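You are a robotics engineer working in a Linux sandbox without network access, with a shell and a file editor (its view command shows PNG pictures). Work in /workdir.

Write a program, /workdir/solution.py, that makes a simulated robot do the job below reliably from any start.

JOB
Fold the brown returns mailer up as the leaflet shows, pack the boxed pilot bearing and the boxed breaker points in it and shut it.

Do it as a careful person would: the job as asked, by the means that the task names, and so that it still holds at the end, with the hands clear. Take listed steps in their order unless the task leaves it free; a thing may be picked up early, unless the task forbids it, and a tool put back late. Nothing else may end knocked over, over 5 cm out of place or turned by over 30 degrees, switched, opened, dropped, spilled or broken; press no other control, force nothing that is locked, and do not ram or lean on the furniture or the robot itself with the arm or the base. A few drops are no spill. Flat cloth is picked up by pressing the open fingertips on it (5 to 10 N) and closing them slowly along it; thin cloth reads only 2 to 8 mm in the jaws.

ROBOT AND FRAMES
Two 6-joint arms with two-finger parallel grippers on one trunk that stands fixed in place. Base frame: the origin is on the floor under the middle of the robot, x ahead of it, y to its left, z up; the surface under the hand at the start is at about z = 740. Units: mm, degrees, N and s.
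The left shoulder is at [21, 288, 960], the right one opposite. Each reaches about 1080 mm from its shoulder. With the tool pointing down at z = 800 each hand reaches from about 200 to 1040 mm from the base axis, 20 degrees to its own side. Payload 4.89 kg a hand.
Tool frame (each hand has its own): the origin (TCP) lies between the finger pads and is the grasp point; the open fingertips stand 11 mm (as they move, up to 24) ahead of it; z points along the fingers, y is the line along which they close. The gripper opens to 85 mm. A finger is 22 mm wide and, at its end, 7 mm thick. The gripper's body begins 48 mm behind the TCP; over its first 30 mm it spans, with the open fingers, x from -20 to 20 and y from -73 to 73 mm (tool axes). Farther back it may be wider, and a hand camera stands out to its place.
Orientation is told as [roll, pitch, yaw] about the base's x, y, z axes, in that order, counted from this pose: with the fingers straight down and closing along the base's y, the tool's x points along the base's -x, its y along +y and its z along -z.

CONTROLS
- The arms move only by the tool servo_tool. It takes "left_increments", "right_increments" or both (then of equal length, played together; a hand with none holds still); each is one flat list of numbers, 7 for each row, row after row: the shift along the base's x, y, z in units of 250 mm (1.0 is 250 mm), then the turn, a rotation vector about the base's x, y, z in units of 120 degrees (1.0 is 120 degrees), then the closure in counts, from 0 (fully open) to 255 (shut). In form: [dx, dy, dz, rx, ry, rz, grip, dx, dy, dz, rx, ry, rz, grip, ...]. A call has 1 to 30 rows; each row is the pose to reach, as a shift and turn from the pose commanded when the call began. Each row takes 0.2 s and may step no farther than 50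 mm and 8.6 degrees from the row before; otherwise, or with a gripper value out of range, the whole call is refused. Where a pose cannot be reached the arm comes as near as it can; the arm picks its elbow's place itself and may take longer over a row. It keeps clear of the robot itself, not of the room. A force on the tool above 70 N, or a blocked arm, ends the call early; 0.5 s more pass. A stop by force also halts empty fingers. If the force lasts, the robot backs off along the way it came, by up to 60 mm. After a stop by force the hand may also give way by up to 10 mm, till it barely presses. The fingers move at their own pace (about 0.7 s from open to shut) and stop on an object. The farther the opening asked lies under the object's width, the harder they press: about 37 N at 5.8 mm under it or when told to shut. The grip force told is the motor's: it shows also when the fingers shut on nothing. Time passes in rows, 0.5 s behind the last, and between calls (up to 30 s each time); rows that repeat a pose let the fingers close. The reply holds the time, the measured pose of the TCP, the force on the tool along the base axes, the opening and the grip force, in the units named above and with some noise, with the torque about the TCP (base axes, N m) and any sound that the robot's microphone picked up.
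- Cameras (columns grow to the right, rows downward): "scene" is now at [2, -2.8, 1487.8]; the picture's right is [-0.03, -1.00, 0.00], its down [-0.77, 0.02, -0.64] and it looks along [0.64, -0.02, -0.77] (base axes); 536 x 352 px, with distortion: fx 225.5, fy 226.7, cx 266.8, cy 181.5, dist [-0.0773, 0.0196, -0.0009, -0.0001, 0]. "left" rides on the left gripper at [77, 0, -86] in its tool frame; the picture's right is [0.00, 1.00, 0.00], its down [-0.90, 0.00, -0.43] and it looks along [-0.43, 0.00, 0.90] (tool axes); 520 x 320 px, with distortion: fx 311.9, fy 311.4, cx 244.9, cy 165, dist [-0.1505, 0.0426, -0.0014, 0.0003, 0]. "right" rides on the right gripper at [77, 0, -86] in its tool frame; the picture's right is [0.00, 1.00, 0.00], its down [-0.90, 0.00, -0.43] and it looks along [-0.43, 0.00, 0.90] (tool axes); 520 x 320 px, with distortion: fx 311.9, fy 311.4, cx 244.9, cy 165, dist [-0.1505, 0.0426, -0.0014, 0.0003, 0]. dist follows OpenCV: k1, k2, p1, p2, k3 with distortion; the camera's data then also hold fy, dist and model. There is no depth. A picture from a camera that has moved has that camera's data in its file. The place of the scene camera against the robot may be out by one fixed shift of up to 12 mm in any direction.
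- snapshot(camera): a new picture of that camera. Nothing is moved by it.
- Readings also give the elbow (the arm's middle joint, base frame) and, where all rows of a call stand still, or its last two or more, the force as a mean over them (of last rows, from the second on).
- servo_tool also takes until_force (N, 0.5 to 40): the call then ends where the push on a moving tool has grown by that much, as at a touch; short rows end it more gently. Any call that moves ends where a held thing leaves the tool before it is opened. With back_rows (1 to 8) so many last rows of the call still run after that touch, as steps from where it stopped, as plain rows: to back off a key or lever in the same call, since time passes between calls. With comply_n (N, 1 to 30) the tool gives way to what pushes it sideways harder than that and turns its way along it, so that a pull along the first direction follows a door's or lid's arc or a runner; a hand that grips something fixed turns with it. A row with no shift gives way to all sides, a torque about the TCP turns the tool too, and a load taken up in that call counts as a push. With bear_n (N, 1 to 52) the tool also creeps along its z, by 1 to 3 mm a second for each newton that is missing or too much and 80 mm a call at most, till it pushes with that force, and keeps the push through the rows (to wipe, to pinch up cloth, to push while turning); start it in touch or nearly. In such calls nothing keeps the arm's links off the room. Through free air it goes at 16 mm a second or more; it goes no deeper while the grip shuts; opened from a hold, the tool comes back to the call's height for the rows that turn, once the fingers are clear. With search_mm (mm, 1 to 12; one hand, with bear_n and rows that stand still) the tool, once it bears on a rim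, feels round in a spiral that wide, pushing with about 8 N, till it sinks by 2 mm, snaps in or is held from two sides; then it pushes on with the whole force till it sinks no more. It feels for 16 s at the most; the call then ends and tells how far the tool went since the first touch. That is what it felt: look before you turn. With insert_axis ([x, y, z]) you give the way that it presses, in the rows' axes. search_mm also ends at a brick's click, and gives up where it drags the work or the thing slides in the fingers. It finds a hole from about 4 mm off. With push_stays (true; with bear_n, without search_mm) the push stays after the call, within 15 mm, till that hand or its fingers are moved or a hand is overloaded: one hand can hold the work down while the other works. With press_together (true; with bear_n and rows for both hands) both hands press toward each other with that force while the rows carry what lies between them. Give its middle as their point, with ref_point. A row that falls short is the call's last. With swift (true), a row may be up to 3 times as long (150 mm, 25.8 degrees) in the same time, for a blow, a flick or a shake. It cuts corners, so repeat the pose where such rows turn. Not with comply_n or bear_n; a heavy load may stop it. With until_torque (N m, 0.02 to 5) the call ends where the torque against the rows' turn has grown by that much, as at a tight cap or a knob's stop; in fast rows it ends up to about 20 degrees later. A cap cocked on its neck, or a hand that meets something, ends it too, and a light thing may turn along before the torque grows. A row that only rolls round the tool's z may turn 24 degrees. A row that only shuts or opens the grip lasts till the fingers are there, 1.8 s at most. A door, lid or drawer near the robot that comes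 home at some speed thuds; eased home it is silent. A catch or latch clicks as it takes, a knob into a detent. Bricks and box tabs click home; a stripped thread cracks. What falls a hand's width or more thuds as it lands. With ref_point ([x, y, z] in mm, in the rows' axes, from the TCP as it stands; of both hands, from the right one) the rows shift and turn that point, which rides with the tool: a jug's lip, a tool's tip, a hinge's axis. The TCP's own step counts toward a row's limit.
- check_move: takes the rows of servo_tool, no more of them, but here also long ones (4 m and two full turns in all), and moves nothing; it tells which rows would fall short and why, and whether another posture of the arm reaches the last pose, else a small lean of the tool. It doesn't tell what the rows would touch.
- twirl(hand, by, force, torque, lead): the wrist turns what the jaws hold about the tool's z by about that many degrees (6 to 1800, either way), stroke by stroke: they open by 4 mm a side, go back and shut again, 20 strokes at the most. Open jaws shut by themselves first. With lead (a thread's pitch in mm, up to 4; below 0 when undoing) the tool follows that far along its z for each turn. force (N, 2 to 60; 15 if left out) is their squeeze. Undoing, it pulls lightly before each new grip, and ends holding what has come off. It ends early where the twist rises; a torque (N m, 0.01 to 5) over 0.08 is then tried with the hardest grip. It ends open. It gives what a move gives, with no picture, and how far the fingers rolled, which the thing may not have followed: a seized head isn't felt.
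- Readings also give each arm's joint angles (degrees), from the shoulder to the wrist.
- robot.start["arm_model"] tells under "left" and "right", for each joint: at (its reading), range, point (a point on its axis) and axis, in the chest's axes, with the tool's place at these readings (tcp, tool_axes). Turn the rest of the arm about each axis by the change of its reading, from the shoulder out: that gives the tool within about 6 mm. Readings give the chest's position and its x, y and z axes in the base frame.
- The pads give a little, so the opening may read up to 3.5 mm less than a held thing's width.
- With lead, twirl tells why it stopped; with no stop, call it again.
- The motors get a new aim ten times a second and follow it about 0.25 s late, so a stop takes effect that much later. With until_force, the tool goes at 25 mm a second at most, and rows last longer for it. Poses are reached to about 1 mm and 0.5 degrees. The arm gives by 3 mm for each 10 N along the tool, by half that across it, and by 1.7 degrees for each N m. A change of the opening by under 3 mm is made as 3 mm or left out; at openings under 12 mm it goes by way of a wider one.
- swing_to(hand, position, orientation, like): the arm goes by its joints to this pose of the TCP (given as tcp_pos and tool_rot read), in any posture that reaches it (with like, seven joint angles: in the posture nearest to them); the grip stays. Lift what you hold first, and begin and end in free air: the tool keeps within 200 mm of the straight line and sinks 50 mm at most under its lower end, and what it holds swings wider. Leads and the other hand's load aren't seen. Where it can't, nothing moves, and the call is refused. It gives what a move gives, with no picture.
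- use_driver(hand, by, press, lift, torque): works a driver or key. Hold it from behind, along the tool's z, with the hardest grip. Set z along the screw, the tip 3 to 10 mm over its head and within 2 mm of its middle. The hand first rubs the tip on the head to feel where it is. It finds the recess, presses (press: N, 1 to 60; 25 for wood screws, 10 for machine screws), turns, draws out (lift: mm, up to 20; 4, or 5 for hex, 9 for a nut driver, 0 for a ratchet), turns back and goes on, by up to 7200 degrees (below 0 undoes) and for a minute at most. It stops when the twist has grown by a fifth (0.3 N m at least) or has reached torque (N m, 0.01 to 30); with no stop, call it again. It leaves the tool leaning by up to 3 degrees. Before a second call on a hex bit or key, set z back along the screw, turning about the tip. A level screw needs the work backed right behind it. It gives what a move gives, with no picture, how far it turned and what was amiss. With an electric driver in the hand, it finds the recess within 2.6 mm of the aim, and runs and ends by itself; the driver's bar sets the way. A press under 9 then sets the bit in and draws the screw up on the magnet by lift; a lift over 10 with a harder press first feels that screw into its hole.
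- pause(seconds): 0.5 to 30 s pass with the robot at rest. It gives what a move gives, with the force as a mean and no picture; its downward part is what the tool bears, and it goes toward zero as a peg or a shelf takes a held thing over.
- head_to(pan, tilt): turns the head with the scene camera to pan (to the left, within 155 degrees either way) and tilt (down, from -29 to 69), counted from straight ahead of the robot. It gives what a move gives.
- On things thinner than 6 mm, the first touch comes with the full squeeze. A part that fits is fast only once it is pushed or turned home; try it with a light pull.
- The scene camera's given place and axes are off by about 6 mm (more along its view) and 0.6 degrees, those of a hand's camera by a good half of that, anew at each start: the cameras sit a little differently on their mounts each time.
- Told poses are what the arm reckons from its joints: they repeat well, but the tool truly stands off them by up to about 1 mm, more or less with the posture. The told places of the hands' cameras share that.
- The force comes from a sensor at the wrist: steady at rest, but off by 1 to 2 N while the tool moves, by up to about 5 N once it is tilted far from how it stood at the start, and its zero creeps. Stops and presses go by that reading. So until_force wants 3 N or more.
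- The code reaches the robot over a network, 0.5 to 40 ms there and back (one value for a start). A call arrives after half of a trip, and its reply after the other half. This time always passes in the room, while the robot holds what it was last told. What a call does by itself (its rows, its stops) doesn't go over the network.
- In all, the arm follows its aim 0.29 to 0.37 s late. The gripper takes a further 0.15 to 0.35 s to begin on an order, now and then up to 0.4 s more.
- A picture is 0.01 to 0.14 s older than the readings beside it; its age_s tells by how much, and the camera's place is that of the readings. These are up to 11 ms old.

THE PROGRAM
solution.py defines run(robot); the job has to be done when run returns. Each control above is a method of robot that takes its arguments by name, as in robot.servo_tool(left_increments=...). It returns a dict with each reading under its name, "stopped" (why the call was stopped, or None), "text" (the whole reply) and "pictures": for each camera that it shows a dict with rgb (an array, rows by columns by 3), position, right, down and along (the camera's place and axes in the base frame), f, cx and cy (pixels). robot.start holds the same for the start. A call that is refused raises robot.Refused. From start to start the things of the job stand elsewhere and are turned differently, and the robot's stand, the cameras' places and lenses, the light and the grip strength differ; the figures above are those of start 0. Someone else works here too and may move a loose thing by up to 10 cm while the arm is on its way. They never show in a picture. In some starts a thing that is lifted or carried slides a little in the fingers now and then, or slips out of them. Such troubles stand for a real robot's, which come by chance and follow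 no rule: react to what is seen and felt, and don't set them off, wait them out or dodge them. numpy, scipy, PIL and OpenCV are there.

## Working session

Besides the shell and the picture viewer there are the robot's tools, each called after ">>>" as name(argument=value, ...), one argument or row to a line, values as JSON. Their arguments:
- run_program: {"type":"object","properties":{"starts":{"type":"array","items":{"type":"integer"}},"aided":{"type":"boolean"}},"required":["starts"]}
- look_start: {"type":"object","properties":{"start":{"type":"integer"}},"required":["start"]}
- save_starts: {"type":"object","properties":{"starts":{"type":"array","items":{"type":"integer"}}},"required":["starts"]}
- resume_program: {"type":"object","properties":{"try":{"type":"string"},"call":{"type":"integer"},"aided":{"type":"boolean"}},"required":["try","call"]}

Start 0 reads:
time_s: 0.0
left_tcp_pos: [542.9, 139.6, 1048.1]
left_tool_rot: [0.0, 0.0, 0.0]
left_wrist_force: [0.0, 0.0, 0.0]
left_torque: [0.0, 0.0, 0.0]
left_grip_width: 85.1
left_grip_force: 0.0
left_joint angles: [16.2, 8.2, 0.0, 95.2, 103.4, 90.0, 16.3]
left_elbow: [115.9, 396.1, 1381.0]
right_tcp_pos: [611.7, -405.8, 1051.6]
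right_tool_rot: [0.0, 0.0, 0.0]
right_wrist_force: [0.0, 0.0, 0.0]
right_torque: [0.0, 0.0, 0.0]
right_grip_width: 85.1
right_grip_force: 0.0
right_joint angles: [-12.6, 7.2, 0.0, 95.8, 102.9, 90.0, -12.6]
right_elbow: [114.1, -424.9, 1382.0]
chest position: [-0.1, 0.1, 960.0]
chest axes: [[1.0, 0.0, 0.0], [0.0, 1.0, 0.0], [0.0, 0.0, 1.0]]
head pan, tilt: [-1.8, 50.4]
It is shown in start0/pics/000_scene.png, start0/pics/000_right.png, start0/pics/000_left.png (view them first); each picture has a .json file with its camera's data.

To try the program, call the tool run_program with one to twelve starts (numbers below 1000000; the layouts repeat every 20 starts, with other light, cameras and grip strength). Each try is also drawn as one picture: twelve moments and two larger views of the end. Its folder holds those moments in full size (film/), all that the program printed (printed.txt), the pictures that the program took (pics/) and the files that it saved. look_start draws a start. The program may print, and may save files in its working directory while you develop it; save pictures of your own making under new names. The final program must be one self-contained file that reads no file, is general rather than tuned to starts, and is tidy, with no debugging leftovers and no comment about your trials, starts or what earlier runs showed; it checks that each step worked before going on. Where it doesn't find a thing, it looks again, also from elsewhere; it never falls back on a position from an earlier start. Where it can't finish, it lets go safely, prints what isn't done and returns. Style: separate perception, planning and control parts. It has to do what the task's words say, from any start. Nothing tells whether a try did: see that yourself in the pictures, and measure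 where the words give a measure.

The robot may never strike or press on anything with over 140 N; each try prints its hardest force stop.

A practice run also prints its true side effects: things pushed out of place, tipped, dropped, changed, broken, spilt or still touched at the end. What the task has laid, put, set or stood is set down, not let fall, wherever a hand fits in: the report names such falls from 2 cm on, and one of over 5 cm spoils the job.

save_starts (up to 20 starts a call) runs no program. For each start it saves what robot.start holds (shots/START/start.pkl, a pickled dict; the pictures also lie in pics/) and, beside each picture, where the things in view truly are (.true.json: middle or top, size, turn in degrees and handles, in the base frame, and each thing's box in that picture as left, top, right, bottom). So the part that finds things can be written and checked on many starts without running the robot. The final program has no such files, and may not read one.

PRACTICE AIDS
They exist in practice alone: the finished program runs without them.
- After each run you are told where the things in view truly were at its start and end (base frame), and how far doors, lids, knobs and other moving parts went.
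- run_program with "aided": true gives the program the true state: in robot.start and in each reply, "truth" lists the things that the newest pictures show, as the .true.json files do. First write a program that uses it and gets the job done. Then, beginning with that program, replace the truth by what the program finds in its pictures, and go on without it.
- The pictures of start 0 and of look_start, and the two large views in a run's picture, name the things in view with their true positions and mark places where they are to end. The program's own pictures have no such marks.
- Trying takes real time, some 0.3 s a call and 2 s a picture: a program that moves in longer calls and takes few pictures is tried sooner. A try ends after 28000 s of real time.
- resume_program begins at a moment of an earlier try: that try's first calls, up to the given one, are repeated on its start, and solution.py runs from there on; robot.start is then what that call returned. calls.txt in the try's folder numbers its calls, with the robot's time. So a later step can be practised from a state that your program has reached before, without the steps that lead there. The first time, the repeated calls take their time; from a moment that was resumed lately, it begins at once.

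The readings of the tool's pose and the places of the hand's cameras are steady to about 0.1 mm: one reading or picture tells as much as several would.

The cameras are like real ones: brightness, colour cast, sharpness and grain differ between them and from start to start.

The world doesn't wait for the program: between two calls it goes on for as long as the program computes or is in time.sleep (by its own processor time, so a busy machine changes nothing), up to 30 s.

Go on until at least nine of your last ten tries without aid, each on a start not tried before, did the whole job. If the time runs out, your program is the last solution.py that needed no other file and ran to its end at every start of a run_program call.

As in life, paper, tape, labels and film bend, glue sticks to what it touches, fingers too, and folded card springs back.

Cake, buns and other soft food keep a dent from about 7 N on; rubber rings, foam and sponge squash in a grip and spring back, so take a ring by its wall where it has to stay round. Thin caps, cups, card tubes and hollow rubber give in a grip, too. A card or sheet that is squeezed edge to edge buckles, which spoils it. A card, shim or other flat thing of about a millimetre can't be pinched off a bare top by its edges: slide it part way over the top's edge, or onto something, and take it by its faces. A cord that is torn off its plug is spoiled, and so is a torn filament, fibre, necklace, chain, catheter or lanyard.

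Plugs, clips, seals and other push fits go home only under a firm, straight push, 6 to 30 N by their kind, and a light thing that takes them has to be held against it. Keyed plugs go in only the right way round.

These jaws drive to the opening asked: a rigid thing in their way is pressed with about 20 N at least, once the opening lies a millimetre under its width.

```bash
cd /workdir; ls -laR . | head -50; for f in start0/pics/*.json; do echo $f; cat $f; echo; done; nproc; free -g; python3 -c "import cv2, scipy, numpy; print(cv2.__version__, scipy.__version__, numpy.__version__)"
```

```text
.:
total 16
drwxr-xr-x  4 agent agent 4096 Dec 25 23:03 .
drwxr-xr-x 22 root  root  4096 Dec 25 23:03 ..
drwxr-xr-x  2 agent agent 4096 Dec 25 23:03 pics
drwxr-xr-x  3 agent agent 4096 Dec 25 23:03 start0

./pics:
total 8
drwxr-xr-x 2 agent agent 4096 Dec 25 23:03 .
drwxr-xr-x 4 agent agent 4096 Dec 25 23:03 ..

./start0:
total 12
drwxr-xr-x 3 agent agent 4096 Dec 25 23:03 .
drwxr-xr-x 4 agent agent 4096 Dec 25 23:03 ..
drwxr-xr-x 2 agent agent 4096 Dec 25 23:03 pics

./start0/pics:
total 772
drwxr-xr-x 2 agent agent   4096 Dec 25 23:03 .
drwxr-xr-x 3 agent agent   4096 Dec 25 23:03 ..
-rw-r--r-- 1 agent agent    274 Jan  1  1970 000_left.json
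-rw-r--r-- 1 agent agent 235599 Jan  1  1970 000_left.png
-rw-r--r-- 1 agent agent    265 Jan  1  1970 000_right.json
-rw-r--r-- 1 agent agent 233693 Jan  1  1970 000_right.png
-rw-r--r-- 1 agent agent    272 Jan  1  1970 000_scene.json
-rw-r--r-- 1 agent agent 294635 Jan  1  1970 000_scene.png
start0/pics/000_left.json
{"position": [464.8, 138.0, 1134.2], "right": [-0.0001, 1.0, -0.0002], "down": [0.9025, 0.0003, 0.4307], "along": [0.4307, -0.0002, -0.9025], "f": 311.9, "cx": 244.9, "cy": 165.0, "fy": 311.4, "dist": [-0.1505, 0.0426, -0.0014, 0.0003, 0], "model": "radial", "age_s": 0.046}
start0/pics/000_right.json
{"position": [533.9, -405.3, 1137.6], "right": [-0.0001, 1.0, -0.0], "down": [0.9028, 0.0, 0.4301], "along": [0.4301, 0.0, -0.9028], "f": 311.9, "cx": 244.9, "cy": 165.0, "fy": 311.4, "dist": [-0.1505, 0.0426, -0.0014, 0.0003, 0], "model": "radial", "age_s": 0.024}
start0/pics/000_scene.json
{"position": [2.0, -2.8, 1487.8], "right": [-0.0314, -0.9995, 0.0], "down": [-0.7704, 0.0242, -0.6371], "along": [0.6368, -0.02, -0.7708], "f": 225.5, "cx": 266.8, "cy": 181.5, "fy": 226.7, "dist": [-0.0773, 0.0196, -0.0009, -0.0001, 0], "model": "radial", "age_s": 0.046}
2
               total        used        free      shared  buff/cache   available
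Mem:               3           0           3           0           0           3
Swap:              0           0           0
4.12.0 1.16.1 2.3.5
```

View /workdir/start0/pics/000_scene.png

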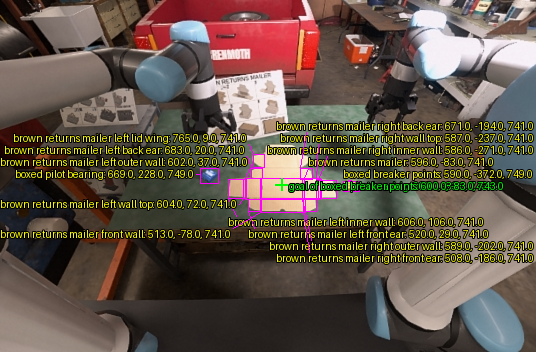

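View /workdir/start0/pics/000_right.png

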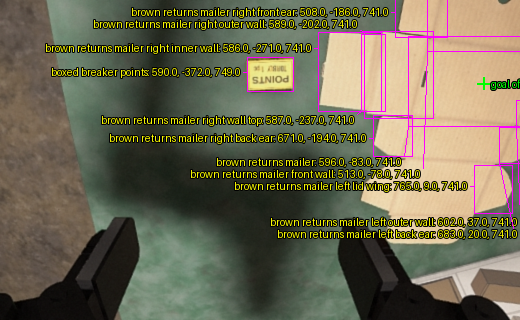

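View /workdir/start0/pics/000_left.png

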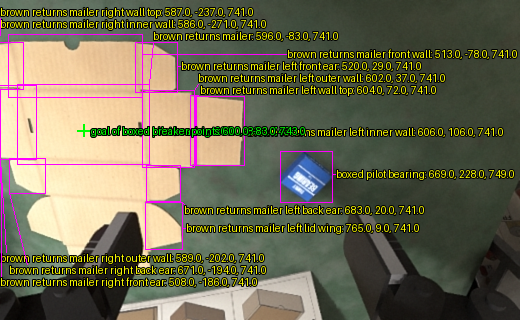

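>>> save_starts(
  starts=[0,1,2,3,4,5,6,7,8,9,10,11,12,13,14,15,16,17,18,19],
)

```text
shots/0: start.pkl, pics/000_scene.true.json, pics/000_right.true.json, pics/000_left.true.json
shots/1: start.pkl, pics/000_scene.true.json, pics/000_right.true.json, pics/000_left.true.json
shots/2: start.pkl, pics/000_scene.true.json, pics/000_right.true.json, pics/000_left.true.json
shots/3: start.pkl, pics/000_scene.true.json, pics/000_right.true.json, pics/000_left.true.json
shots/4: start.pkl, pics/000_scene.true.json, pics/000_right.true.json, pics/000_left.true.json
shots/5: start.pkl, pics/000_scene.true.json, pics/000_right.true.json, pics/000_left.true.json
shots/6: start.pkl, pics/000_scene.true.json, pics/000_right.true.json, pics/000_left.true.json
shots/7: start.pkl, pics/000_scene.true.json, pics/000_right.true.json, pics/000_left.true.json
shots/8: start.pkl, pics/000_scene.true.json, pics/000_right.true.json, pics/000_left.true.json
shots/9: start.pkl, pics/000_scene.true.json, pics/000_right.true.json, pics/000_left.true.json
shots/10: start.pkl, pics/000_scene.true.json, pics/000_right.true.json, pics/000_left.true.json
shots/11: start.pkl, pics/000_scene.true.json, pics/000_right.true.json, pics/000_left.true.json
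shots/12: start.pkl, pics/000_scene.true.json, pics/000_right.true.json, pics/000_left.true.json
shots/13: start.pkl, pics/000_scene.true.json, pics/000_right.true.json, pics/000_left.true.json
shots/14: start.pkl, pics/000_scene.true.json, pics/000_right.true.json, pics/000_left.true.json
shots/15: start.pkl, pics/000_scene.true.json, pics/000_right.true.json, pics/000_left.true.json
shots/16: start.pkl, pics/000_scene.true.json, pics/000_right.true.json, pics/000_left.true.json
shots/17: start.pkl, pics/000_scene.true.json, pics/000_right.true.json, pics/000_left.true.json
shots/18: start.pkl, pics/000_scene.true.json, pics/000_right.true.json, pics/000_left.true.json
shots/19: start.pkl, pics/000_scene.true.json, pics/000_right.true.json, pics/000_left.true.json
```

```bash
cd /workdir; ls -R shots/0; cat shots/0/pics/000_scene.true.json; echo; python3 -c "
import pickle
d=pickle.load(open('shots/0/start.pkl','rb'))
for k,v in d.items():
    if k=='pictures':
        for c,p in v.items(): print(c,{a:(b if a!='rgb' else b.shape) for a,b in p.items()})
    else: print(k,v)
"
```

```text
shots/0:
pics
start.pkl

shots/0/pics:
000_left.json
000_left.png
000_left.true.json
000_right.json
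000_right.png
000_right.true.json
000_scene.json
000_scene.png
000_scene.true.json
{"time_s": 0.0, "things": [{"name": "brown returns mailer", "centre": [596.0, -83.0, 741.0], "size": [176.0, 103.0, 3.0], "yaw": -93.0, "tilt": 0, "foot_top_z": [740.0, 743.0], "box": [260, 178, 304, 199]}, {"name": "boxed pilot bearing", "centre": [669.0, 228.0, 749.0], "size": [52.0, 52.0, 19.0], "yaw": -128.0, "tilt": 0, "foot_top_z": [740.0, 759.0], "box": [200, 168, 218, 183]}, {"name": "brown returns mailer inside", "top": [600.0, -83.0, 743.0], "size": [132.0, 76.0], "yaw": -93.0}, {"name": "boxed breaker points", "centre": [590.0, -372.0, 749.0], "size": [56.0, 36.0, 18.0], "yaw": -87.0, "tilt": 0, "foot_top_z": [740.0, 758.0], "box": [343, 181, 359, 191]}, {"name": "brown returns mailer left inner wall", "centre": [606.0, 106.0, 741.0], "handles": [[607.0, 129.0, 741.0]], "moves": "turns", "axis": [1.0, -0.05, 0.0], "pivot": [604.0, 75.0, 741.0], "now": -0.0, "shut_open": [90.0, 0.0], "box": [228, 179, 245, 198]}, {"name": "brown returns mailer left wall top", "centre": [604.0, 72.0, 741.0], "moves": "turns", "axis": [1.0, -0.05, 0.0], "pivot": [604.0, 68.0, 741.0], "now": -0.0, "shut_open": [90.0, 0.0], "box": [243, 179, 246, 198]}, {"name": "brown returns mailer left front ear", "centre": [520.0, 29.0, 741.0], "handles": [[525.0, 46.0, 741.0]], "moves": "turns", "axis": [1.0, -0.05, 0.0], "pivot": [516.0, 7.0, 741.0], "now": -0.0, "shut_open": [90.0, 0.0], "box": [248, 199, 261, 211]}, {"name": "brown returns mailer left outer wall", "centre": [602.0, 37.0, 741.0], "moves": "turns", "axis": [1.0, -0.05, 0.0], "pivot": [600.0, 6.0, 741.0], "now": -0.0, "shut_open": [90.0, 0.0], "box": [245, 178, 261, 199]}, {"name": "brown returns mailer right inner wall", "centre": [586.0, -271.0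, 741.0], "handles": [[584.0, -294.0, 741.0]], "moves": "turns", "axis": [-1.0, 0.05, 0.0], "pivot": [587.0, -240.0, 741.0], "now": -0.0, "shut_open": [90.0, 0.0], "box": [318, 180, 336, 198]}, {"name": "brown returns mailer right wall top", "centre": [587.0, -237.0, 741.0], "moves": "turns", "axis": [-1.0, 0.05, 0.0], "pivot": [588.0, -234.0, 741.0], "now": -0.0, "shut_open": [90.0, 0.0], "box": [316, 179, 321, 198]}, {"name": "brown returns mailer left back ear", "centre": [683.0, 20.0, 741.0], "handles": [[680.0, 38.0, 741.0]], "moves": "turns", "axis": [1.0, -0.05, 0.0], "pivot": [684.0, -2.0, 741.0], "now": 0.0, "shut_open": [90.0, 0.0], "box": [251, 168, 262, 178]}, {"name": "brown returns mailer right outer wall", "centre": [589.0, -202.0, 741.0], "moves": "turns", "axis": [-1.0, 0.05, 0.0], "pivot": [591.0, -171.0, 741.0], "now": -0.0, "shut_open": [90.0, 0.0], "box": [302, 178, 320, 199]}, {"name": "brown returns mailer front wall", "centre": [513.0, -78.0, 741.0], "moves": "turns", "axis": [0.05, 1.0, 0.0], "pivot": [544.0, -80.0, 741.0], "now": 0.0, "shut_open": [90.0, 0.0], "box": [260, 198, 305, 212]}, {"name": "brown returns mailer right back ear", "centre": [671.0, -194.0, 741.0], "handles": [[667.0, -211.0, 741.0]], "moves": "turns", "axis": [-1.0, 0.05, 0.0], "pivot": [675.0, -172.0, 741.0], "now": 0.0, "shut_open": [90.0, 0.0], "box": [300, 168, 312, 179]}, {"name": "brown returns mailer right front ear", "centre": [508.0, -186.0, 741.0], "handles": [[511.0, -203.0, 741.0]], "moves": "turns", "axis": [-1.0, 0.05, 0.0], "pivot": [507.0, -163.0, 741.0], "now": -0.0, "shut_open": [90.0, 0.0], "box": [303, 198, 316, 211]}, {"name": "brown returns mailer left lid wing", "centre": [765.0, 9.0, 741.0], "handles": [[776.0, 31.0, 741.0]], "moves": "turns", "axis":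 [1.0, -0.05, 0.0], "pivot": [762.0, -14.0, 741.0], "now": 0.0, "shut_open": [90.0, 0.0], "box": [253, 154, 264, 167]}]}
stopped None
text time_s: 0.0
left_tcp_pos: [542.9, 139.6, 1048.1]
left_tool_rot: [0.0, 0.0, 0.0]
left_wrist_force: [0.0, 0.0, 0.0]
left_torque: [0.0, 0.0, 0.0]
left_grip_width: 85.1
left_grip_force: 0.0
left_joint angles: [16.2, 8.2, 0.0, 95.2, 103.4, 90.0, 16.3]
left_elbow: [115.9, 396.1, 1381.0]
right_tcp_pos: [611.7, -405.8, 1051.6]
right_tool_rot: [0.0, 0.0, 0.0]
right_wrist_force: [0.0, 0.0, 0.0]
right_torque: [0.0, 0.0, 0.0]
right_grip_width: 85.1
right_grip_force: 0.0
right_joint angles: [-12.6, 7.2, 0.0, 95.8, 102.9, 90.0, -12.6]
right_elbow: [114.1, -424.9, 1382.0]
chest position: [-0.1, 0.1, 960.0]
chest axes: [[1.0, 0.0, 0.0], [0.0, 1.0, 0.0], [0.0, 0.0, 1.0]]
head pan, tilt: [-1.8, 50.4]
time_s 0.0
left_tcp_pos [542.9, 139.6, 1048.1]
left_tool_rot [0.0, 0.0, 0.0]
left_wrist_force [0.0, 0.0, 0.0]
left_torque [0.0, 0.0, 0.0]
left_grip_width 85.1
left_grip_force 0.0
left_joint angles [16.2, 8.2, 0.0, 95.2, 103.4, 90.0, 16.3]
left_elbow [115.9, 396.1, 1381.0]
right_tcp_pos [611.7, -405.8, 1051.6]
right_tool_rot [0.0, 0.0, 0.0]
right_wrist_force [0.0, 0.0, 0.0]
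right_torque [0.0, 0.0, 0.0]
right_grip_width 85.1
right_grip_force 0.0
right_joint angles [-12.6, 7.2, 0.0, 95.8, 102.9, 90.0, -12.6]
right_elbow [114.1, -424.9, 1382.0]
chest position [-0.1, 0.1, 960.0]
chest axes [[1.0, 0.0, 0.0], [0.0, 1.0, 0.0], [0.0, 0.0, 1.0]]
head pan, tilt [-1.8, 50.4]
scene {'position': array([   2. ,   -2.8, 1487.8]), 'right': array([-0.0314, -0.9995,  0.    ]), 'down': array([-0.7704,  0.0242, -0.6371]), 'along': array([ 0.6368, -0.02  , -0.7708]), 'f': 225.5, 'cx': 266.8, 'cy': 181.5, 'fy': 226.7, 'dist': array([-0.0773,  0.0196, -0.0009, -0.0001,  0.    ]), 'model': 'radial', 'age_s': 0.046, 'rgb': (352, 536, 3)}
right {'position': array([ 533.9, -405.3, 1137.6]), 'right': array([-1.e-04,  1.e+00, -0.e+00]), 'down': array([0.9028, 0.    , 0.4301]), 'along': array([ 0.4301,  0.    , -0.9028]), 'f': 311.9, 'cx': 244.9, 'cy': 165.0, 'fy': 311.4, 'dist': array([-0.1505,  0.0426, -0.0014,  0.0003,  0.    ]), 'model': 'radial', 'age_s': 0.024, 'rgb': (320, 520, 3)}
left {'position': array([ 464.8,  138. , 1134.2]), 'right': array([-1.e-04,  1.e+00, -2.e-04]), 'down': array([9.025e-01, 3.000e-04, 4.307e-01]), 'along': array([ 4.307e-01, -2.000e-04, -9.025e-01]), 'f': 311.9, 'cx': 244.9, 'cy': 165.0, 'fy': 311.4, 'dist': array([-0.1505,  0.0426, -0.0014,  0.0003,  0.    ]), 'model': 'radial', 'age_s': 0.046, 'rgb': (320, 520, 3)}
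arm_model {'left': {'at': [16.24, 8.19, 0.0, 95.17, 103.37, 89.98, 16.26], 'range': [[-170.0, 170.0], [-95.0, 112.0], [0.0, 0.0], [2.0, 164.0], [-66.0, 273.0], [-170.0, 170.0], [-175.0, 175.0]], 'point': [[60.0, 420.0, 0.0], [21.4, 287.5, 0.0], [21.4, 287.5, 0.0], [116.2, 396.3, 420.7], [482.3, 289.7, 330.1], [446.8, 167.8, 330.1], [542.8, 139.7, 230.1]], 'axis': [[0.0, 0.0, -1.0], [0.2797, 0.9601, 0.0], [0.0, 0.0, 0.0], [0.2797, 0.9601, 0.0], [-0.2797, -0.9601, 0.0], [0.9601, -0.2797, 0.0001], [0.0, 0.0004, 1.0]], 'slides': [False, False, False, False, False, False, False], 'tcp': [542.8, 139.7, 88.1], 'tool_axes': [[-1.0, -0.0003, 0.0], [-0.0003, 1.0, -0.0004], [0.0, -0.0004, -1.0]]}, 'right': {'at': [-12.58, 7.21, 0.0, 95.76, 102.95, 90.0, -12.61], 'range': [[-170.0, 170.0], [-95.0, 112.0], [0.0, 0.0], [2.0, 164.0], [-66.0, 273.0], [-170.0, 170.0], [-175.0, 175.0]], 'point': [[60.0, -420.0, 0.0], [90.1, -285.3, 0.0], [90.1, -285.3, 0.0], [113.6, -424.8, 421.6], [486.4, -508.0, 333.7], [514.1, -384.1, 333.7], [611.6, -405.8, 233.6]], 'axis': [[0.0, 0.0, 1.0], [0.2178, 0.976, 0.0], [0.0, 0.0, 0.0], [0.2178, 0.976, 0.0], [-0.2178, -0.976, 0.0], [-0.976, 0.2178, 0.0003], [-0.0004, 0.0, -1.0]], 'slides': [False, False, False, False, False, False, False], 'tcp': [611.6, -405.8, 91.6], 'tool_axes': [[-1.0, -0.0005, 0.0004], [-0.0005, 1.0, 0.0], [-0.0004, 0.0, -1.0]]}}
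```

```bash
cd /workdir; python3 -c "
import json
for s in range(20):
    T={}
    for c in ['scene','left','right']:
        for t in json.load(open(f'shots/{s}/pics/000_{c}.true.json'))['things']:
            T[t['name']]=t
    print(s,len(T))
    for n,t in T.items():
        if 'moves' not in t: print('   ',n,{k:v for k,v in t.items() if k not in('name','box','tilt')})
"
python3 -c "
from PIL import Image
W=Image.new('RGB',(536*4,352*5))
for s in range(20):
    W.paste(Image.open(f'shots/{s}/pics/000_scene.png'),(536*(s%4),352*(s//4)))
W.save('pics/all_scene.png')
"
```

```text
0 16
    brown returns mailer {'centre': [596.0, -83.0, 741.0], 'size': [176.0, 103.0, 3.0], 'yaw': -93.0, 'foot_top_z': [740.0, 743.0]}
    boxed pilot bearing {'centre': [669.0, 228.0, 749.0], 'size': [52.0, 52.0, 19.0], 'yaw': -128.0, 'foot_top_z': [740.0, 759.0]}
    brown returns mailer inside {'top': [600.0, -83.0, 743.0], 'size': [132.0, 76.0], 'yaw': -93.0}
    boxed breaker points {'centre': [590.0, -372.0, 749.0], 'size': [56.0, 36.0, 18.0], 'yaw': -87.0, 'foot_top_z': [740.0, 758.0]}
1 16
    brown returns mailer {'centre': [582.0, 0.0, 741.0], 'size': [176.0, 103.0, 3.0], 'yaw': -61.0, 'foot_top_z': [740.0, 743.0]}
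    boxed pilot bearing {'centre': [547.0, 309.0, 749.0], 'size': [52.0, 52.0, 19.0], 'yaw': 120.0, 'foot_top_z': [740.0, 759.0]}
    brown returns mailer inside {'top': [586.0, 2.0, 743.0], 'size': [132.0, 76.0], 'yaw': -61.0}
    boxed breaker points {'centre': [640.0, -365.0, 749.0], 'size': [56.0, 36.0, 18.0], 'yaw': -54.0, 'foot_top_z': [740.0, 758.0]}
2 16
    brown returns mailer {'centre': [512.0, -37.0, 741.0], 'size': [176.0, 103.0, 3.0], 'yaw': -109.0, 'foot_top_z': [740.0, 743.0]}
    boxed pilot bearing {'centre': [618.0, 335.0, 749.0], 'size': [52.0, 52.0, 19.0], 'yaw': 164.0, 'foot_top_z': [740.0, 759.0]}
    brown returns mailer inside {'top': [515.0, -38.0, 743.0], 'size': [132.0, 76.0], 'yaw': -109.0}
    boxed breaker points {'centre': [566.0, -342.0, 749.0], 'size': [56.0, 36.0, 18.0], 'yaw': -112.0, 'foot_top_z': [740.0, 758.0]}
3 16
    brown returns mailer {'centre': [626.0, 154.0, 741.0], 'size': [176.0, 103.0, 3.0], 'yaw': -73.0, 'foot_top_z': [740.0, 743.0]}
    boxed pilot bearing {'centre': [664.0, 433.0, 749.0], 'size': [52.0, 52.0, 19.0], 'yaw': -121.0, 'foot_top_z': [740.0, 759.0]}
    brown returns mailer inside {'top': [630.0, 155.0, 743.0], 'size': [132.0, 76.0], 'yaw': -73.0}
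    boxed breaker points {'centre': [645.0, -235.0, 749.0], 'size': [56.0, 36.0, 18.0], 'yaw': 106.0, 'foot_top_z': [740.0, 758.0]}
4 16
    brown returns mailer {'centre': [509.0, 32.0, 741.0], 'size': [176.0, 103.0, 3.0], 'yaw': -74.0, 'foot_top_z': [740.0, 743.0]}
    boxed pilot bearing {'centre': [605.0, 362.0, 749.0], 'size': [52.0, 52.0, 19.0], 'yaw': 39.0, 'foot_top_z': [740.0, 759.0]}
    brown returns mailer inside {'top': [513.0, 33.0, 743.0], 'size': [132.0, 76.0], 'yaw': -74.0}
    boxed breaker points {'centre': [637.0, -256.0, 749.0], 'size': [56.0, 36.0, 18.0], 'yaw': 147.0, 'foot_top_z': [740.0, 758.0]}
5 16
    brown returns mailer {'centre': [611.0, -100.0, 741.0], 'size': [176.0, 103.0, 3.0], 'yaw': -122.0, 'foot_top_z': [740.0, 743.0]}
    boxed pilot bearing {'centre': [640.0, 268.0, 749.0], 'size': [52.0, 52.0, 19.0], 'yaw': -99.0, 'foot_top_z': [740.0, 759.0]}
    brown returns mailer inside {'top': [615.0, -102.0, 743.0], 'size': [132.0, 76.0], 'yaw': -122.0}
    boxed breaker points {'centre': [733.0, -344.0, 749.0], 'size': [56.0, 36.0, 18.0], 'yaw': -56.0, 'foot_top_z': [740.0, 758.0]}
6 16
    brown returns mailer {'centre': [539.0, 37.0, 741.0], 'size': [176.0, 103.0, 3.0], 'yaw': -76.0, 'foot_top_z': [740.0, 743.0]}
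    boxed pilot bearing {'centre': [644.0, 334.0, 749.0], 'size': [52.0, 52.0, 19.0], 'yaw': -14.0, 'foot_top_z': [740.0, 759.0]}
    brown returns mailer inside {'top': [543.0, 38.0, 743.0], 'size': [132.0, 76.0], 'yaw': -76.0}
    boxed breaker points {'centre': [631.0, -385.0, 749.0], 'size': [56.0, 36.0, 18.0], 'yaw': 153.0, 'foot_top_z': [740.0, 758.0]}
7 16
    brown returns mailer {'centre': [607.0, 46.0, 741.0], 'size': [176.0, 103.0, 3.0], 'yaw': -78.0, 'foot_top_z': [740.0, 743.0]}
    boxed pilot bearing {'centre': [665.0, 317.0, 749.0], 'size': [52.0, 52.0, 19.0], 'yaw': 128.0, 'foot_top_z': [740.0, 759.0]}
    brown returns mailer inside {'top': [611.0, 47.0, 743.0], 'size': [132.0, 76.0], 'yaw': -78.0}
    boxed breaker points {'centre': [635.0, -292.0, 749.0], 'size': [56.0, 36.0, 18.0], 'yaw': -62.0, 'foot_top_z': [740.0, 758.0]}
8 16
    brown returns mailer {'centre': [616.0, -164.0, 741.0], 'size': [176.0, 103.0, 3.0], 'yaw': -121.0, 'foot_top_z': [740.0, 743.0]}
    boxed pilot bearing {'centre': [681.0, 229.0, 749.0], 'size': [52.0, 52.0, 19.0], 'yaw': 14.0, 'foot_top_z': [740.0, 759.0]}
    brown returns mailer inside {'top': [619.0, -166.0, 743.0], 'size': [132.0, 76.0], 'yaw': -121.0}
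    boxed breaker points {'centre': [638.0, -425.0, 749.0], 'size': [56.0, 36.0, 18.0], 'yaw': 63.0, 'foot_top_z': [740.0, 758.0]}
9 16
    brown returns mailer {'centre': [626.0, 7.0, 741.0], 'size': [176.0, 103.0, 3.0], 'yaw': -147.0, 'foot_top_z': [740.0, 743.0]}
    boxed pilot bearing {'centre': [691.0, 300.0, 749.0], 'size': [52.0, 52.0, 19.0], 'yaw': 33.0, 'foot_top_z': [740.0, 759.0]}
    brown returns mailer inside {'top': [628.0, 4.0, 743.0], 'size': [132.0, 76.0], 'yaw': -147.0}
    boxed breaker points {'centre': [707.0, -319.0, 749.0], 'size': [56.0, 36.0, 18.0], 'yaw': -25.0, 'foot_top_z': [740.0, 758.0]}
10 16
    brown returns mailer {'centre': [687.0, -89.0, 741.0], 'size': [176.0, 103.0, 3.0], 'yaw': -141.0, 'foot_top_z': [740.0, 743.0]}
    boxed pilot bearing {'centre': [778.0, 253.0, 749.0], 'size': [52.0, 52.0, 19.0], 'yaw': 79.0, 'foot_top_z': [740.0, 759.0]}
    brown returns mailer inside {'top': [689.0, -92.0, 743.0], 'size': [132.0, 76.0], 'yaw': -141.0}
    boxed breaker points {'centre': [728.0, -390.0, 749.0], 'size': [56.0, 36.0, 18.0], 'yaw': 15.0, 'foot_top_z': [740.0, 758.0]}
11 16
    brown returns mailer {'centre': [680.0, 132.0, 741.0], 'size': [176.0, 103.0, 3.0], 'yaw': -51.0, 'foot_top_z': [740.0, 743.0]}
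    boxed pilot bearing {'centre': [717.0, 385.0, 749.0], 'size': [52.0, 52.0, 19.0], 'yaw': 145.0, 'foot_top_z': [740.0, 759.0]}
    brown returns mailer inside {'top': [683.0, 135.0, 743.0], 'size': [132.0, 76.0], 'yaw': -51.0}
    boxed breaker points {'centre': [696.0, -237.0, 749.0], 'size': [56.0, 36.0, 18.0], 'yaw': 108.0, 'foot_top_z': [740.0, 758.0]}
12 16
    brown returns mailer {'centre': [690.0, -28.0, 741.0], 'size': [176.0, 103.0, 3.0], 'yaw': -60.0, 'foot_top_z': [740.0, 743.0]}
    boxed pilot bearing {'centre': [730.0, 228.0, 749.0], 'size': [52.0, 52.0, 19.0], 'yaw': 158.0, 'foot_top_z': [740.0, 759.0]}
    brown returns mailer inside {'top': [693.0, -26.0, 743.0], 'size': [132.0, 76.0], 'yaw': -60.0}
    boxed breaker points {'centre': [724.0, -306.0, 749.0], 'size': [56.0, 36.0, 18.0], 'yaw': 77.0, 'foot_top_z': [740.0, 758.0]}
13 16
    brown returns mailer {'centre': [524.0, -52.0, 741.0], 'size': [176.0, 103.0, 3.0], 'yaw': -113.0, 'foot_top_z': [740.0, 743.0]}
    boxed pilot bearing {'centre': [629.0, 281.0, 749.0], 'size': [52.0, 52.0, 19.0], 'yaw': 53.0, 'foot_top_z': [740.0, 759.0]}
    brown returns mailer inside {'top': [528.0, -54.0, 743.0], 'size': [132.0, 76.0], 'yaw': -113.0}
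    boxed breaker points {'centre': [570.0, -309.0, 749.0], 'size': [56.0, 36.0, 18.0], 'yaw': -2.0, 'foot_top_z': [740.0, 758.0]}
14 16
    brown returns mailer {'centre': [492.0, 24.0, 741.0], 'size': [176.0, 103.0, 3.0], 'yaw': -108.0, 'foot_top_z': [740.0, 743.0]}
    boxed pilot bearing {'centre': [566.0, 336.0, 749.0], 'size': [52.0, 52.0, 19.0], 'yaw': 123.0, 'foot_top_z': [740.0, 759.0]}
    brown returns mailer inside {'top': [496.0, 23.0, 743.0], 'size': [132.0, 76.0], 'yaw': -108.0}
    boxed breaker points {'centre': [625.0, -239.0, 749.0], 'size': [56.0, 36.0, 18.0], 'yaw': -26.0, 'foot_top_z': [740.0, 758.0]}
    mailer leaflet {'centre': [956.0, 87.0, 873.0], 'size': [420.0, 193.0, 265.0], 'yaw': -77.0, 'foot_top_z': [740.0, 1005.0]}
15 16
    brown returns mailer {'centre': [577.0, -28.0, 741.0], 'size': [176.0, 103.0, 3.0], 'yaw': -81.0, 'foot_top_z': [740.0, 743.0]}
    boxed pilot bearing {'centre': [700.0, 332.0, 749.0], 'size': [52.0, 52.0, 19.0], 'yaw': 51.0, 'foot_top_z': [740.0, 759.0]}
    brown returns mailer inside {'top': [581.0, -28.0, 743.0], 'size': [132.0, 76.0], 'yaw': -81.0}
    boxed breaker points {'centre': [668.0, -335.0, 749.0], 'size': [56.0, 36.0, 18.0], 'yaw': 153.0, 'foot_top_z': [740.0, 758.0]}
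16 16
    brown returns mailer {'centre': [495.0, 93.0, 741.0], 'size': [176.0, 103.0, 3.0], 'yaw': -110.0, 'foot_top_z': [740.0, 743.0]}
    boxed pilot bearing {'centre': [621.0, 462.0, 749.0], 'size': [52.0, 52.0, 19.0], 'yaw': 70.0, 'foot_top_z': [740.0, 759.0]}
    brown returns mailer inside {'top': [499.0, 92.0, 743.0], 'size': [132.0, 76.0], 'yaw': -110.0}
    boxed breaker points {'centre': [625.0, -217.0, 749.0], 'size': [56.0, 36.0, 18.0], 'yaw': -151.0, 'foot_top_z': [740.0, 758.0]}
17 16
    brown returns mailer {'centre': [659.0, -85.0, 741.0], 'size': [176.0, 103.0, 3.0], 'yaw': -87.0, 'foot_top_z': [740.0, 743.0]}
    boxed pilot bearing {'centre': [654.0, 281.0, 749.0], 'size': [52.0, 52.0, 19.0], 'yaw': 104.0, 'foot_top_z': [740.0, 759.0]}
    brown returns mailer inside {'top': [663.0, -85.0, 743.0], 'size': [132.0, 76.0], 'yaw': -87.0}
    boxed breaker points {'centre': [731.0, -444.0, 749.0], 'size': [56.0, 36.0, 18.0], 'yaw': 55.0, 'foot_top_z': [740.0, 758.0]}
18 16
    brown returns mailer {'centre': [579.0, -6.0, 741.0], 'size': [176.0, 103.0, 3.0], 'yaw': -78.0, 'foot_top_z': [740.0, 743.0]}
    boxed pilot bearing {'centre': [692.0, 248.0, 749.0], 'size': [52.0, 52.0, 19.0], 'yaw': -22.0, 'foot_top_z': [740.0, 759.0]}
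    brown returns mailer inside {'top': [583.0, -5.0, 743.0], 'size': [132.0, 76.0], 'yaw': -78.0}
    boxed breaker points {'centre': [616.0, -333.0, 749.0], 'size': [56.0, 36.0, 18.0], 'yaw': 131.0, 'foot_top_z': [740.0, 758.0]}
19 16
    brown returns mailer {'centre': [567.0, 134.0, 741.0], 'size': [176.0, 103.0, 3.0], 'yaw': -85.0, 'foot_top_z': [740.0, 743.0]}
    boxed pilot bearing {'centre': [659.0, 397.0, 749.0], 'size': [52.0, 52.0, 19.0], 'yaw': -29.0, 'foot_top_z': [740.0, 759.0]}
    brown returns mailer inside {'top': [571.0, 135.0, 743.0], 'size': [132.0, 76.0], 'yaw': -85.0}
    boxed breaker points {'centre': [645.0, -291.0, 749.0], 'size': [56.0, 36.0, 18.0], 'yaw': -96.0, 'foot_top_z': [740.0, 758.0]}
```

View /workdir/pics/all_scene.png

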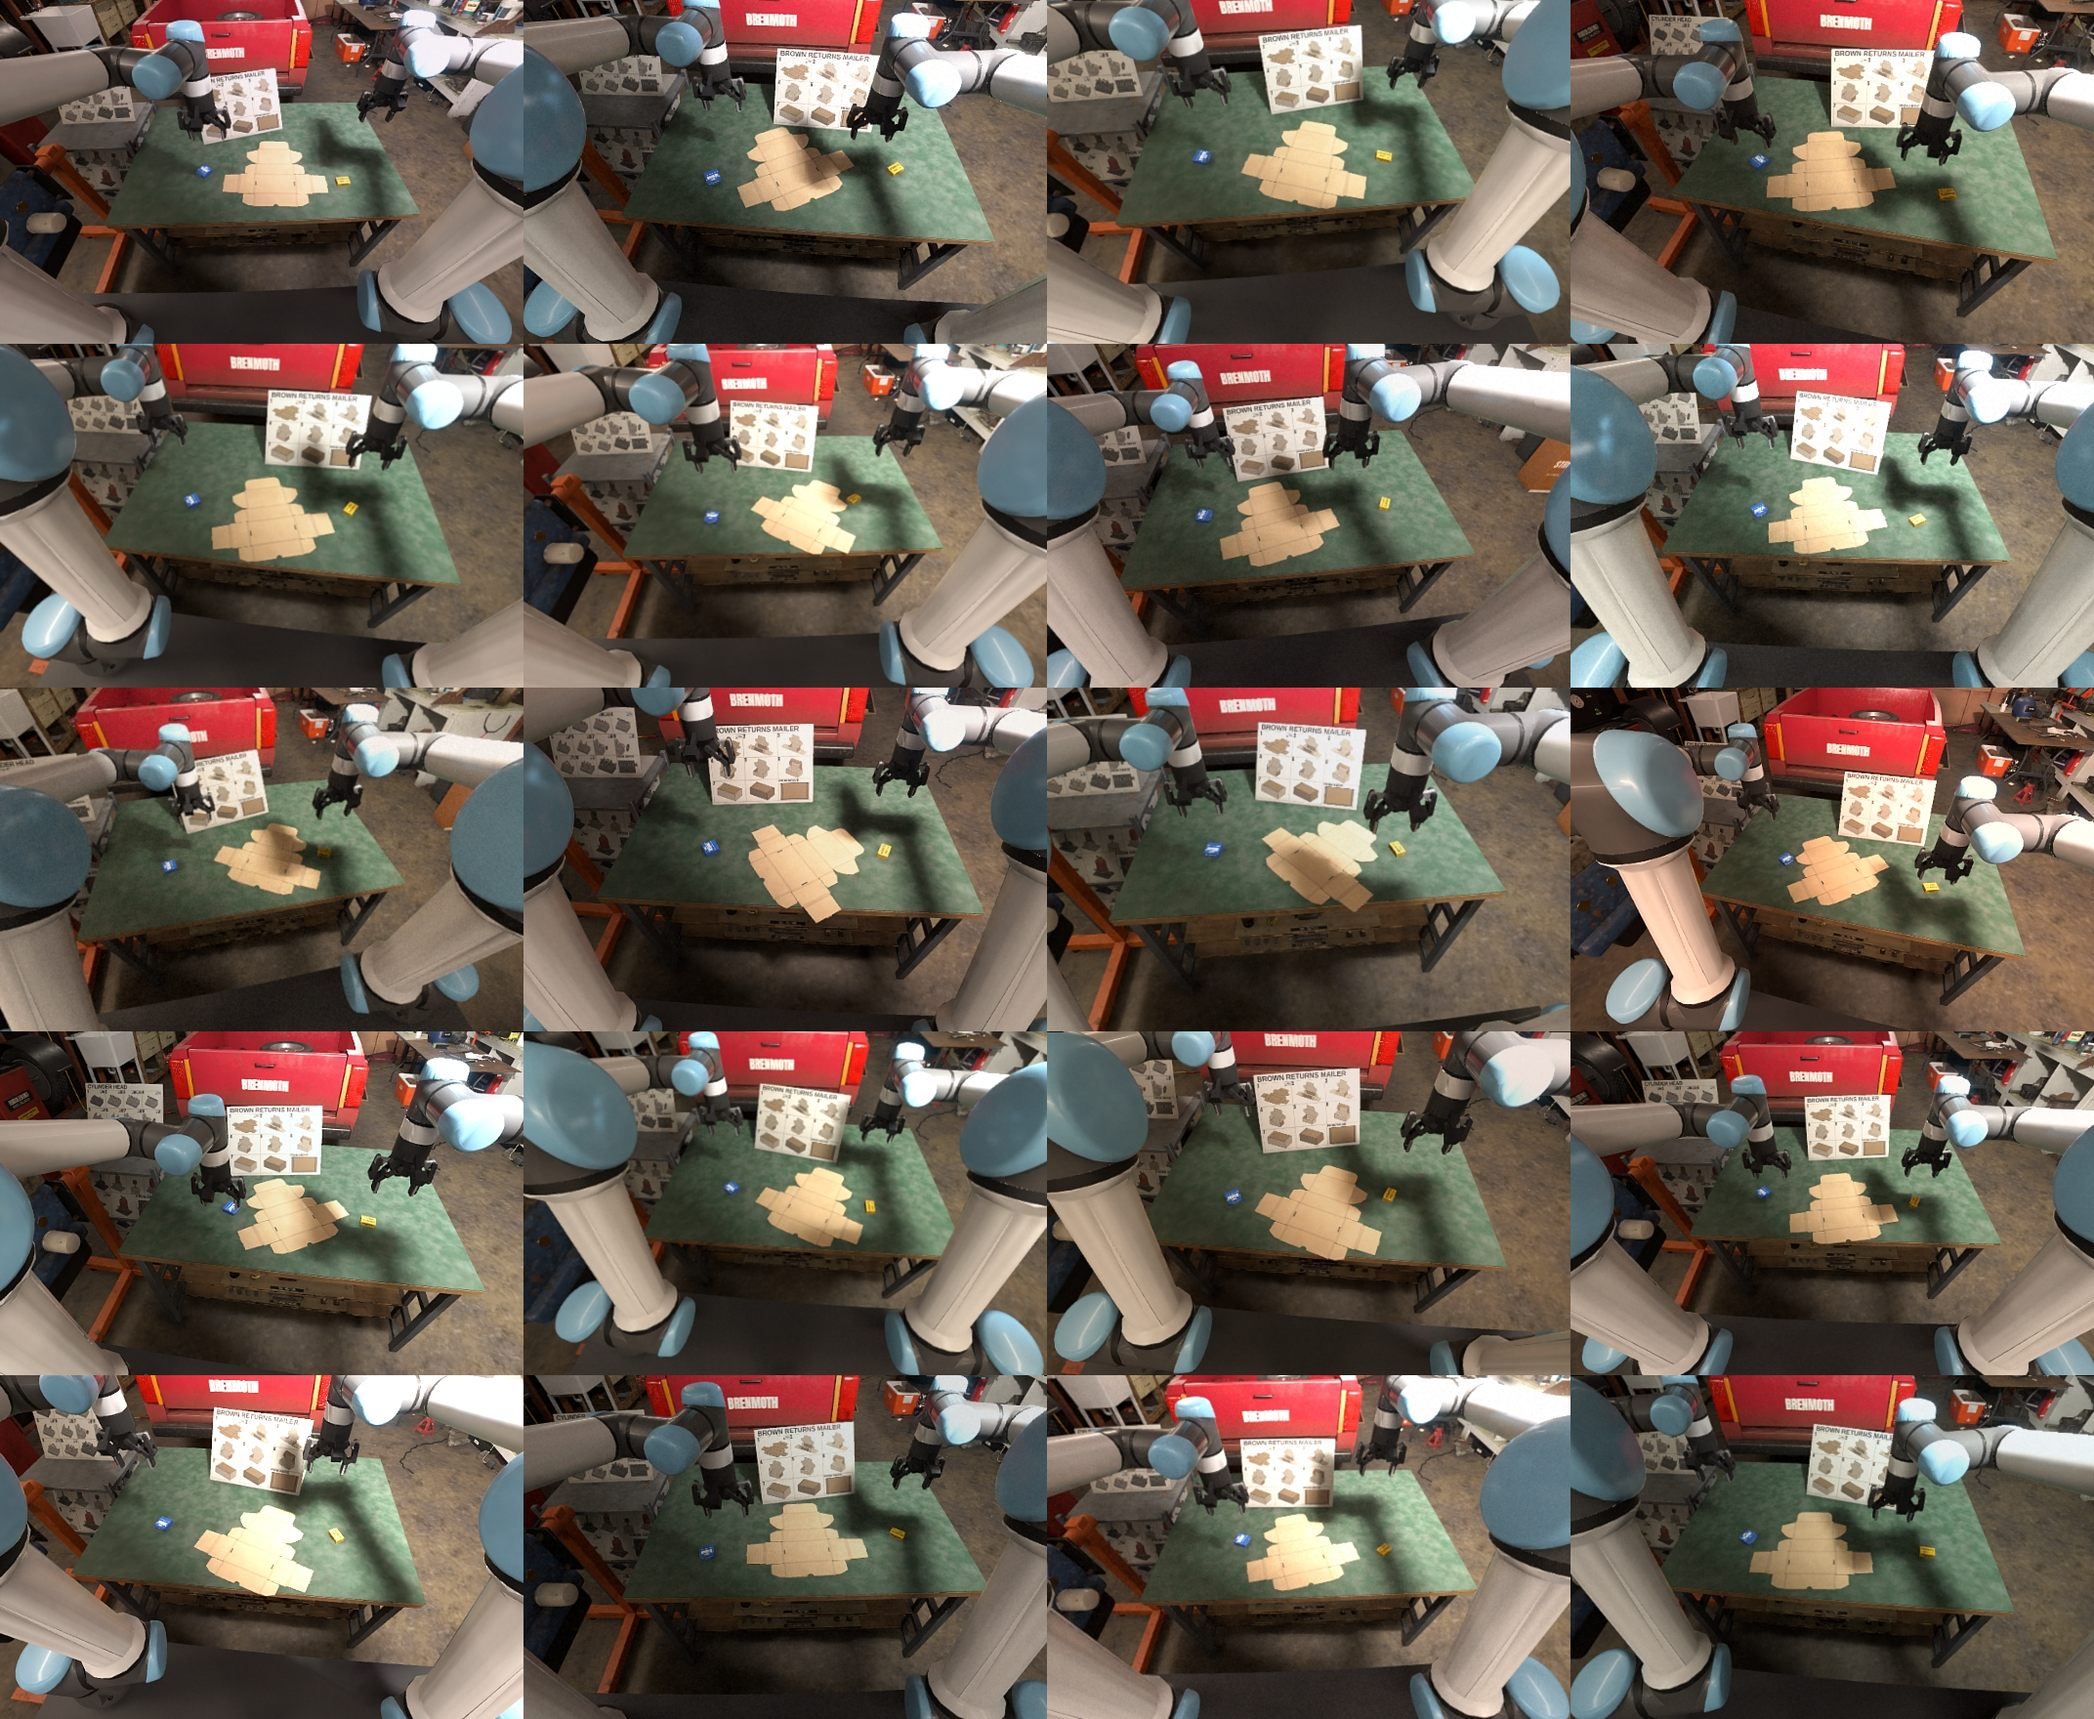

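```bash
mkdir -p /workdir/dev; cd /workdir; cat > dev/lib0.py <<'EOF'
import numpy as np, cv2, json
from scipy.spatial.transform import Rotation as Rot
R0 = np.diag([-1.0, 1.0, -1.0])
def V(*a): return np.array(a, float)
def rpy(r, p, y): return Rot.from_euler('xyz', [r, p, y], degrees=True).as_matrix() @ R0
def rot(axis, deg):
    a = np.asarray(axis, float); return Rot.from_rotvec(a / np.linalg.norm(a) * np.radians(deg)).as_matrix()
def to_rpy(R): return Rot.from_matrix(R @ R0.T).as_euler('xyz', degrees=True)
class Arms:
    def __init__(s, robot):
        s.r = robot; s.last = robot.start
        s.p = {}; s.R = {}; s.g = {}
        for h in ('left', 'right'):
            s.sync(h); s.g[h] = int(np.clip(round(255 * (1 - robot.start[h + '_grip_width'] / 85.0)), 0, 255))
    def sync(s, h):
        s.p[h] = V(*s.last[h + '_tcp_pos']); s.R[h] = rpy(*s.last[h + '_tool_rot'])
    def show(s, tag=''):
        L = s.last
        print(tag, 't=%.1f' % L['time_s'], 'stop:', L['stopped'])
        for h in ('left', 'right'):
            if h + '_tcp_pos' in L:
                print('   ', h[0], L[h + '_tcp_pos'], L[h + '_tool_rot'], 'F', L[h + '_wrist_force'], 'w', L[h + '_grip_width'], 'J', L[h + '_joint angles'])
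    def rows(s, h, poses):
        out = []
        for p, R, g in poses:
            out += list((p - s.p[h]) / 250) + list(Rot.from_matrix(R @ s.R[h].T).as_rotvec(degrees=True) / 120) + [g]
        return [float(x) for x in out]
    def play(s, paths, **kw):
        n = max(len(v) for v in paths.values())
        paths = {h: list(v) + [v[-1]] * (n - len(v)) for h, v in paths.items()}
        for i in range(0, n, 30):
            s.last = s.r.servo_tool(**{h + '_increments': s.rows(h, v[i:i + 30]) for h, v in paths.items()}, **kw)
            for h, v in paths.items():
                s.p[h], s.R[h], s.g[h] = v[i:i + 30][-1]
            if s.last['stopped']:
                for h in paths: s.sync(h)
                break
        return s.last
    def line(s, h, p=None, R=None, g=None, step=45, turn=8, start=None):
        p0, Ra, g0 = start or (s.p[h], s.R[h], s.g[h])
        p = p0 if p is None else V(*p); R = Ra if R is None else R; g = g0 if g is None else g
        rv = Rot.from_matrix(R @ Ra.T).as_rotvec()
        n = int(max(1, np.ceil(np.linalg.norm(p - p0) / step), np.ceil(np.degrees(np.linalg.norm(rv)) / turn)))
        return [(p0 + (p - p0) * k / n, Rot.from_rotvec(rv * k / n).as_matrix() @ Ra, g) for k in range(1, n + 1)]
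    def go(s, h, p=None, R=None, g=None, step=45, turn=8, **kw):
        return s.play({h: s.line(h, p, R, g, step, turn)}, **kw)
EOF
cat > dev/e1.py <<'EOF'
def run(robot):
    A = Arms(robot)
    print(robot.start.keys())
    for t in robot.start.get('truth', []): print(t)
    r = A.go('left', (600, 350, 1100), g=0); A.show('l'); print(r['text']); print(r.keys(), r['pictures'].keys())
    # leaflet from the front
    R = rpy(0, -35, 10)
    def campose(c, R): return V(*c) - R @ V(77, 0, -86)
    A.go('right', campose((640, 20, 1080), R), R); A.show('r')
    r = robot.snapshot(camera='right'); print(r['text'])
    for t in r.get('truth', []): print(t)
    r = robot.snapshot(camera='scene')
    for t in r.get('truth', []): print(t)
EOF
cat dev/lib0.py dev/e1.py > solution.py; cat shots/14/pics/000_*.true.json | python3 -c "
import sys,re
s=sys.stdin.read()
print(set(re.findall('\"name\": \"([^\"]*)\"',s)))"
```

```text
{'brown returns mailer right wall top', 'boxed pilot bearing', 'boxed breaker points', 'brown returns mailer left lid wing', 'brown returns mailer right front ear', 'brown returns mailer left back ear', 'brown returns mailer right inner wall', 'brown returns mailer right back ear', 'brown returns mailer left wall top', 'brown returns mailer right outer wall', 'brown returns mailer right lid wing', 'brown returns mailer', 'brown returns mailer inside', 'mailer leaflet', 'brown returns mailer left inner wall', 'brown returns mailer left outer wall'}
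```

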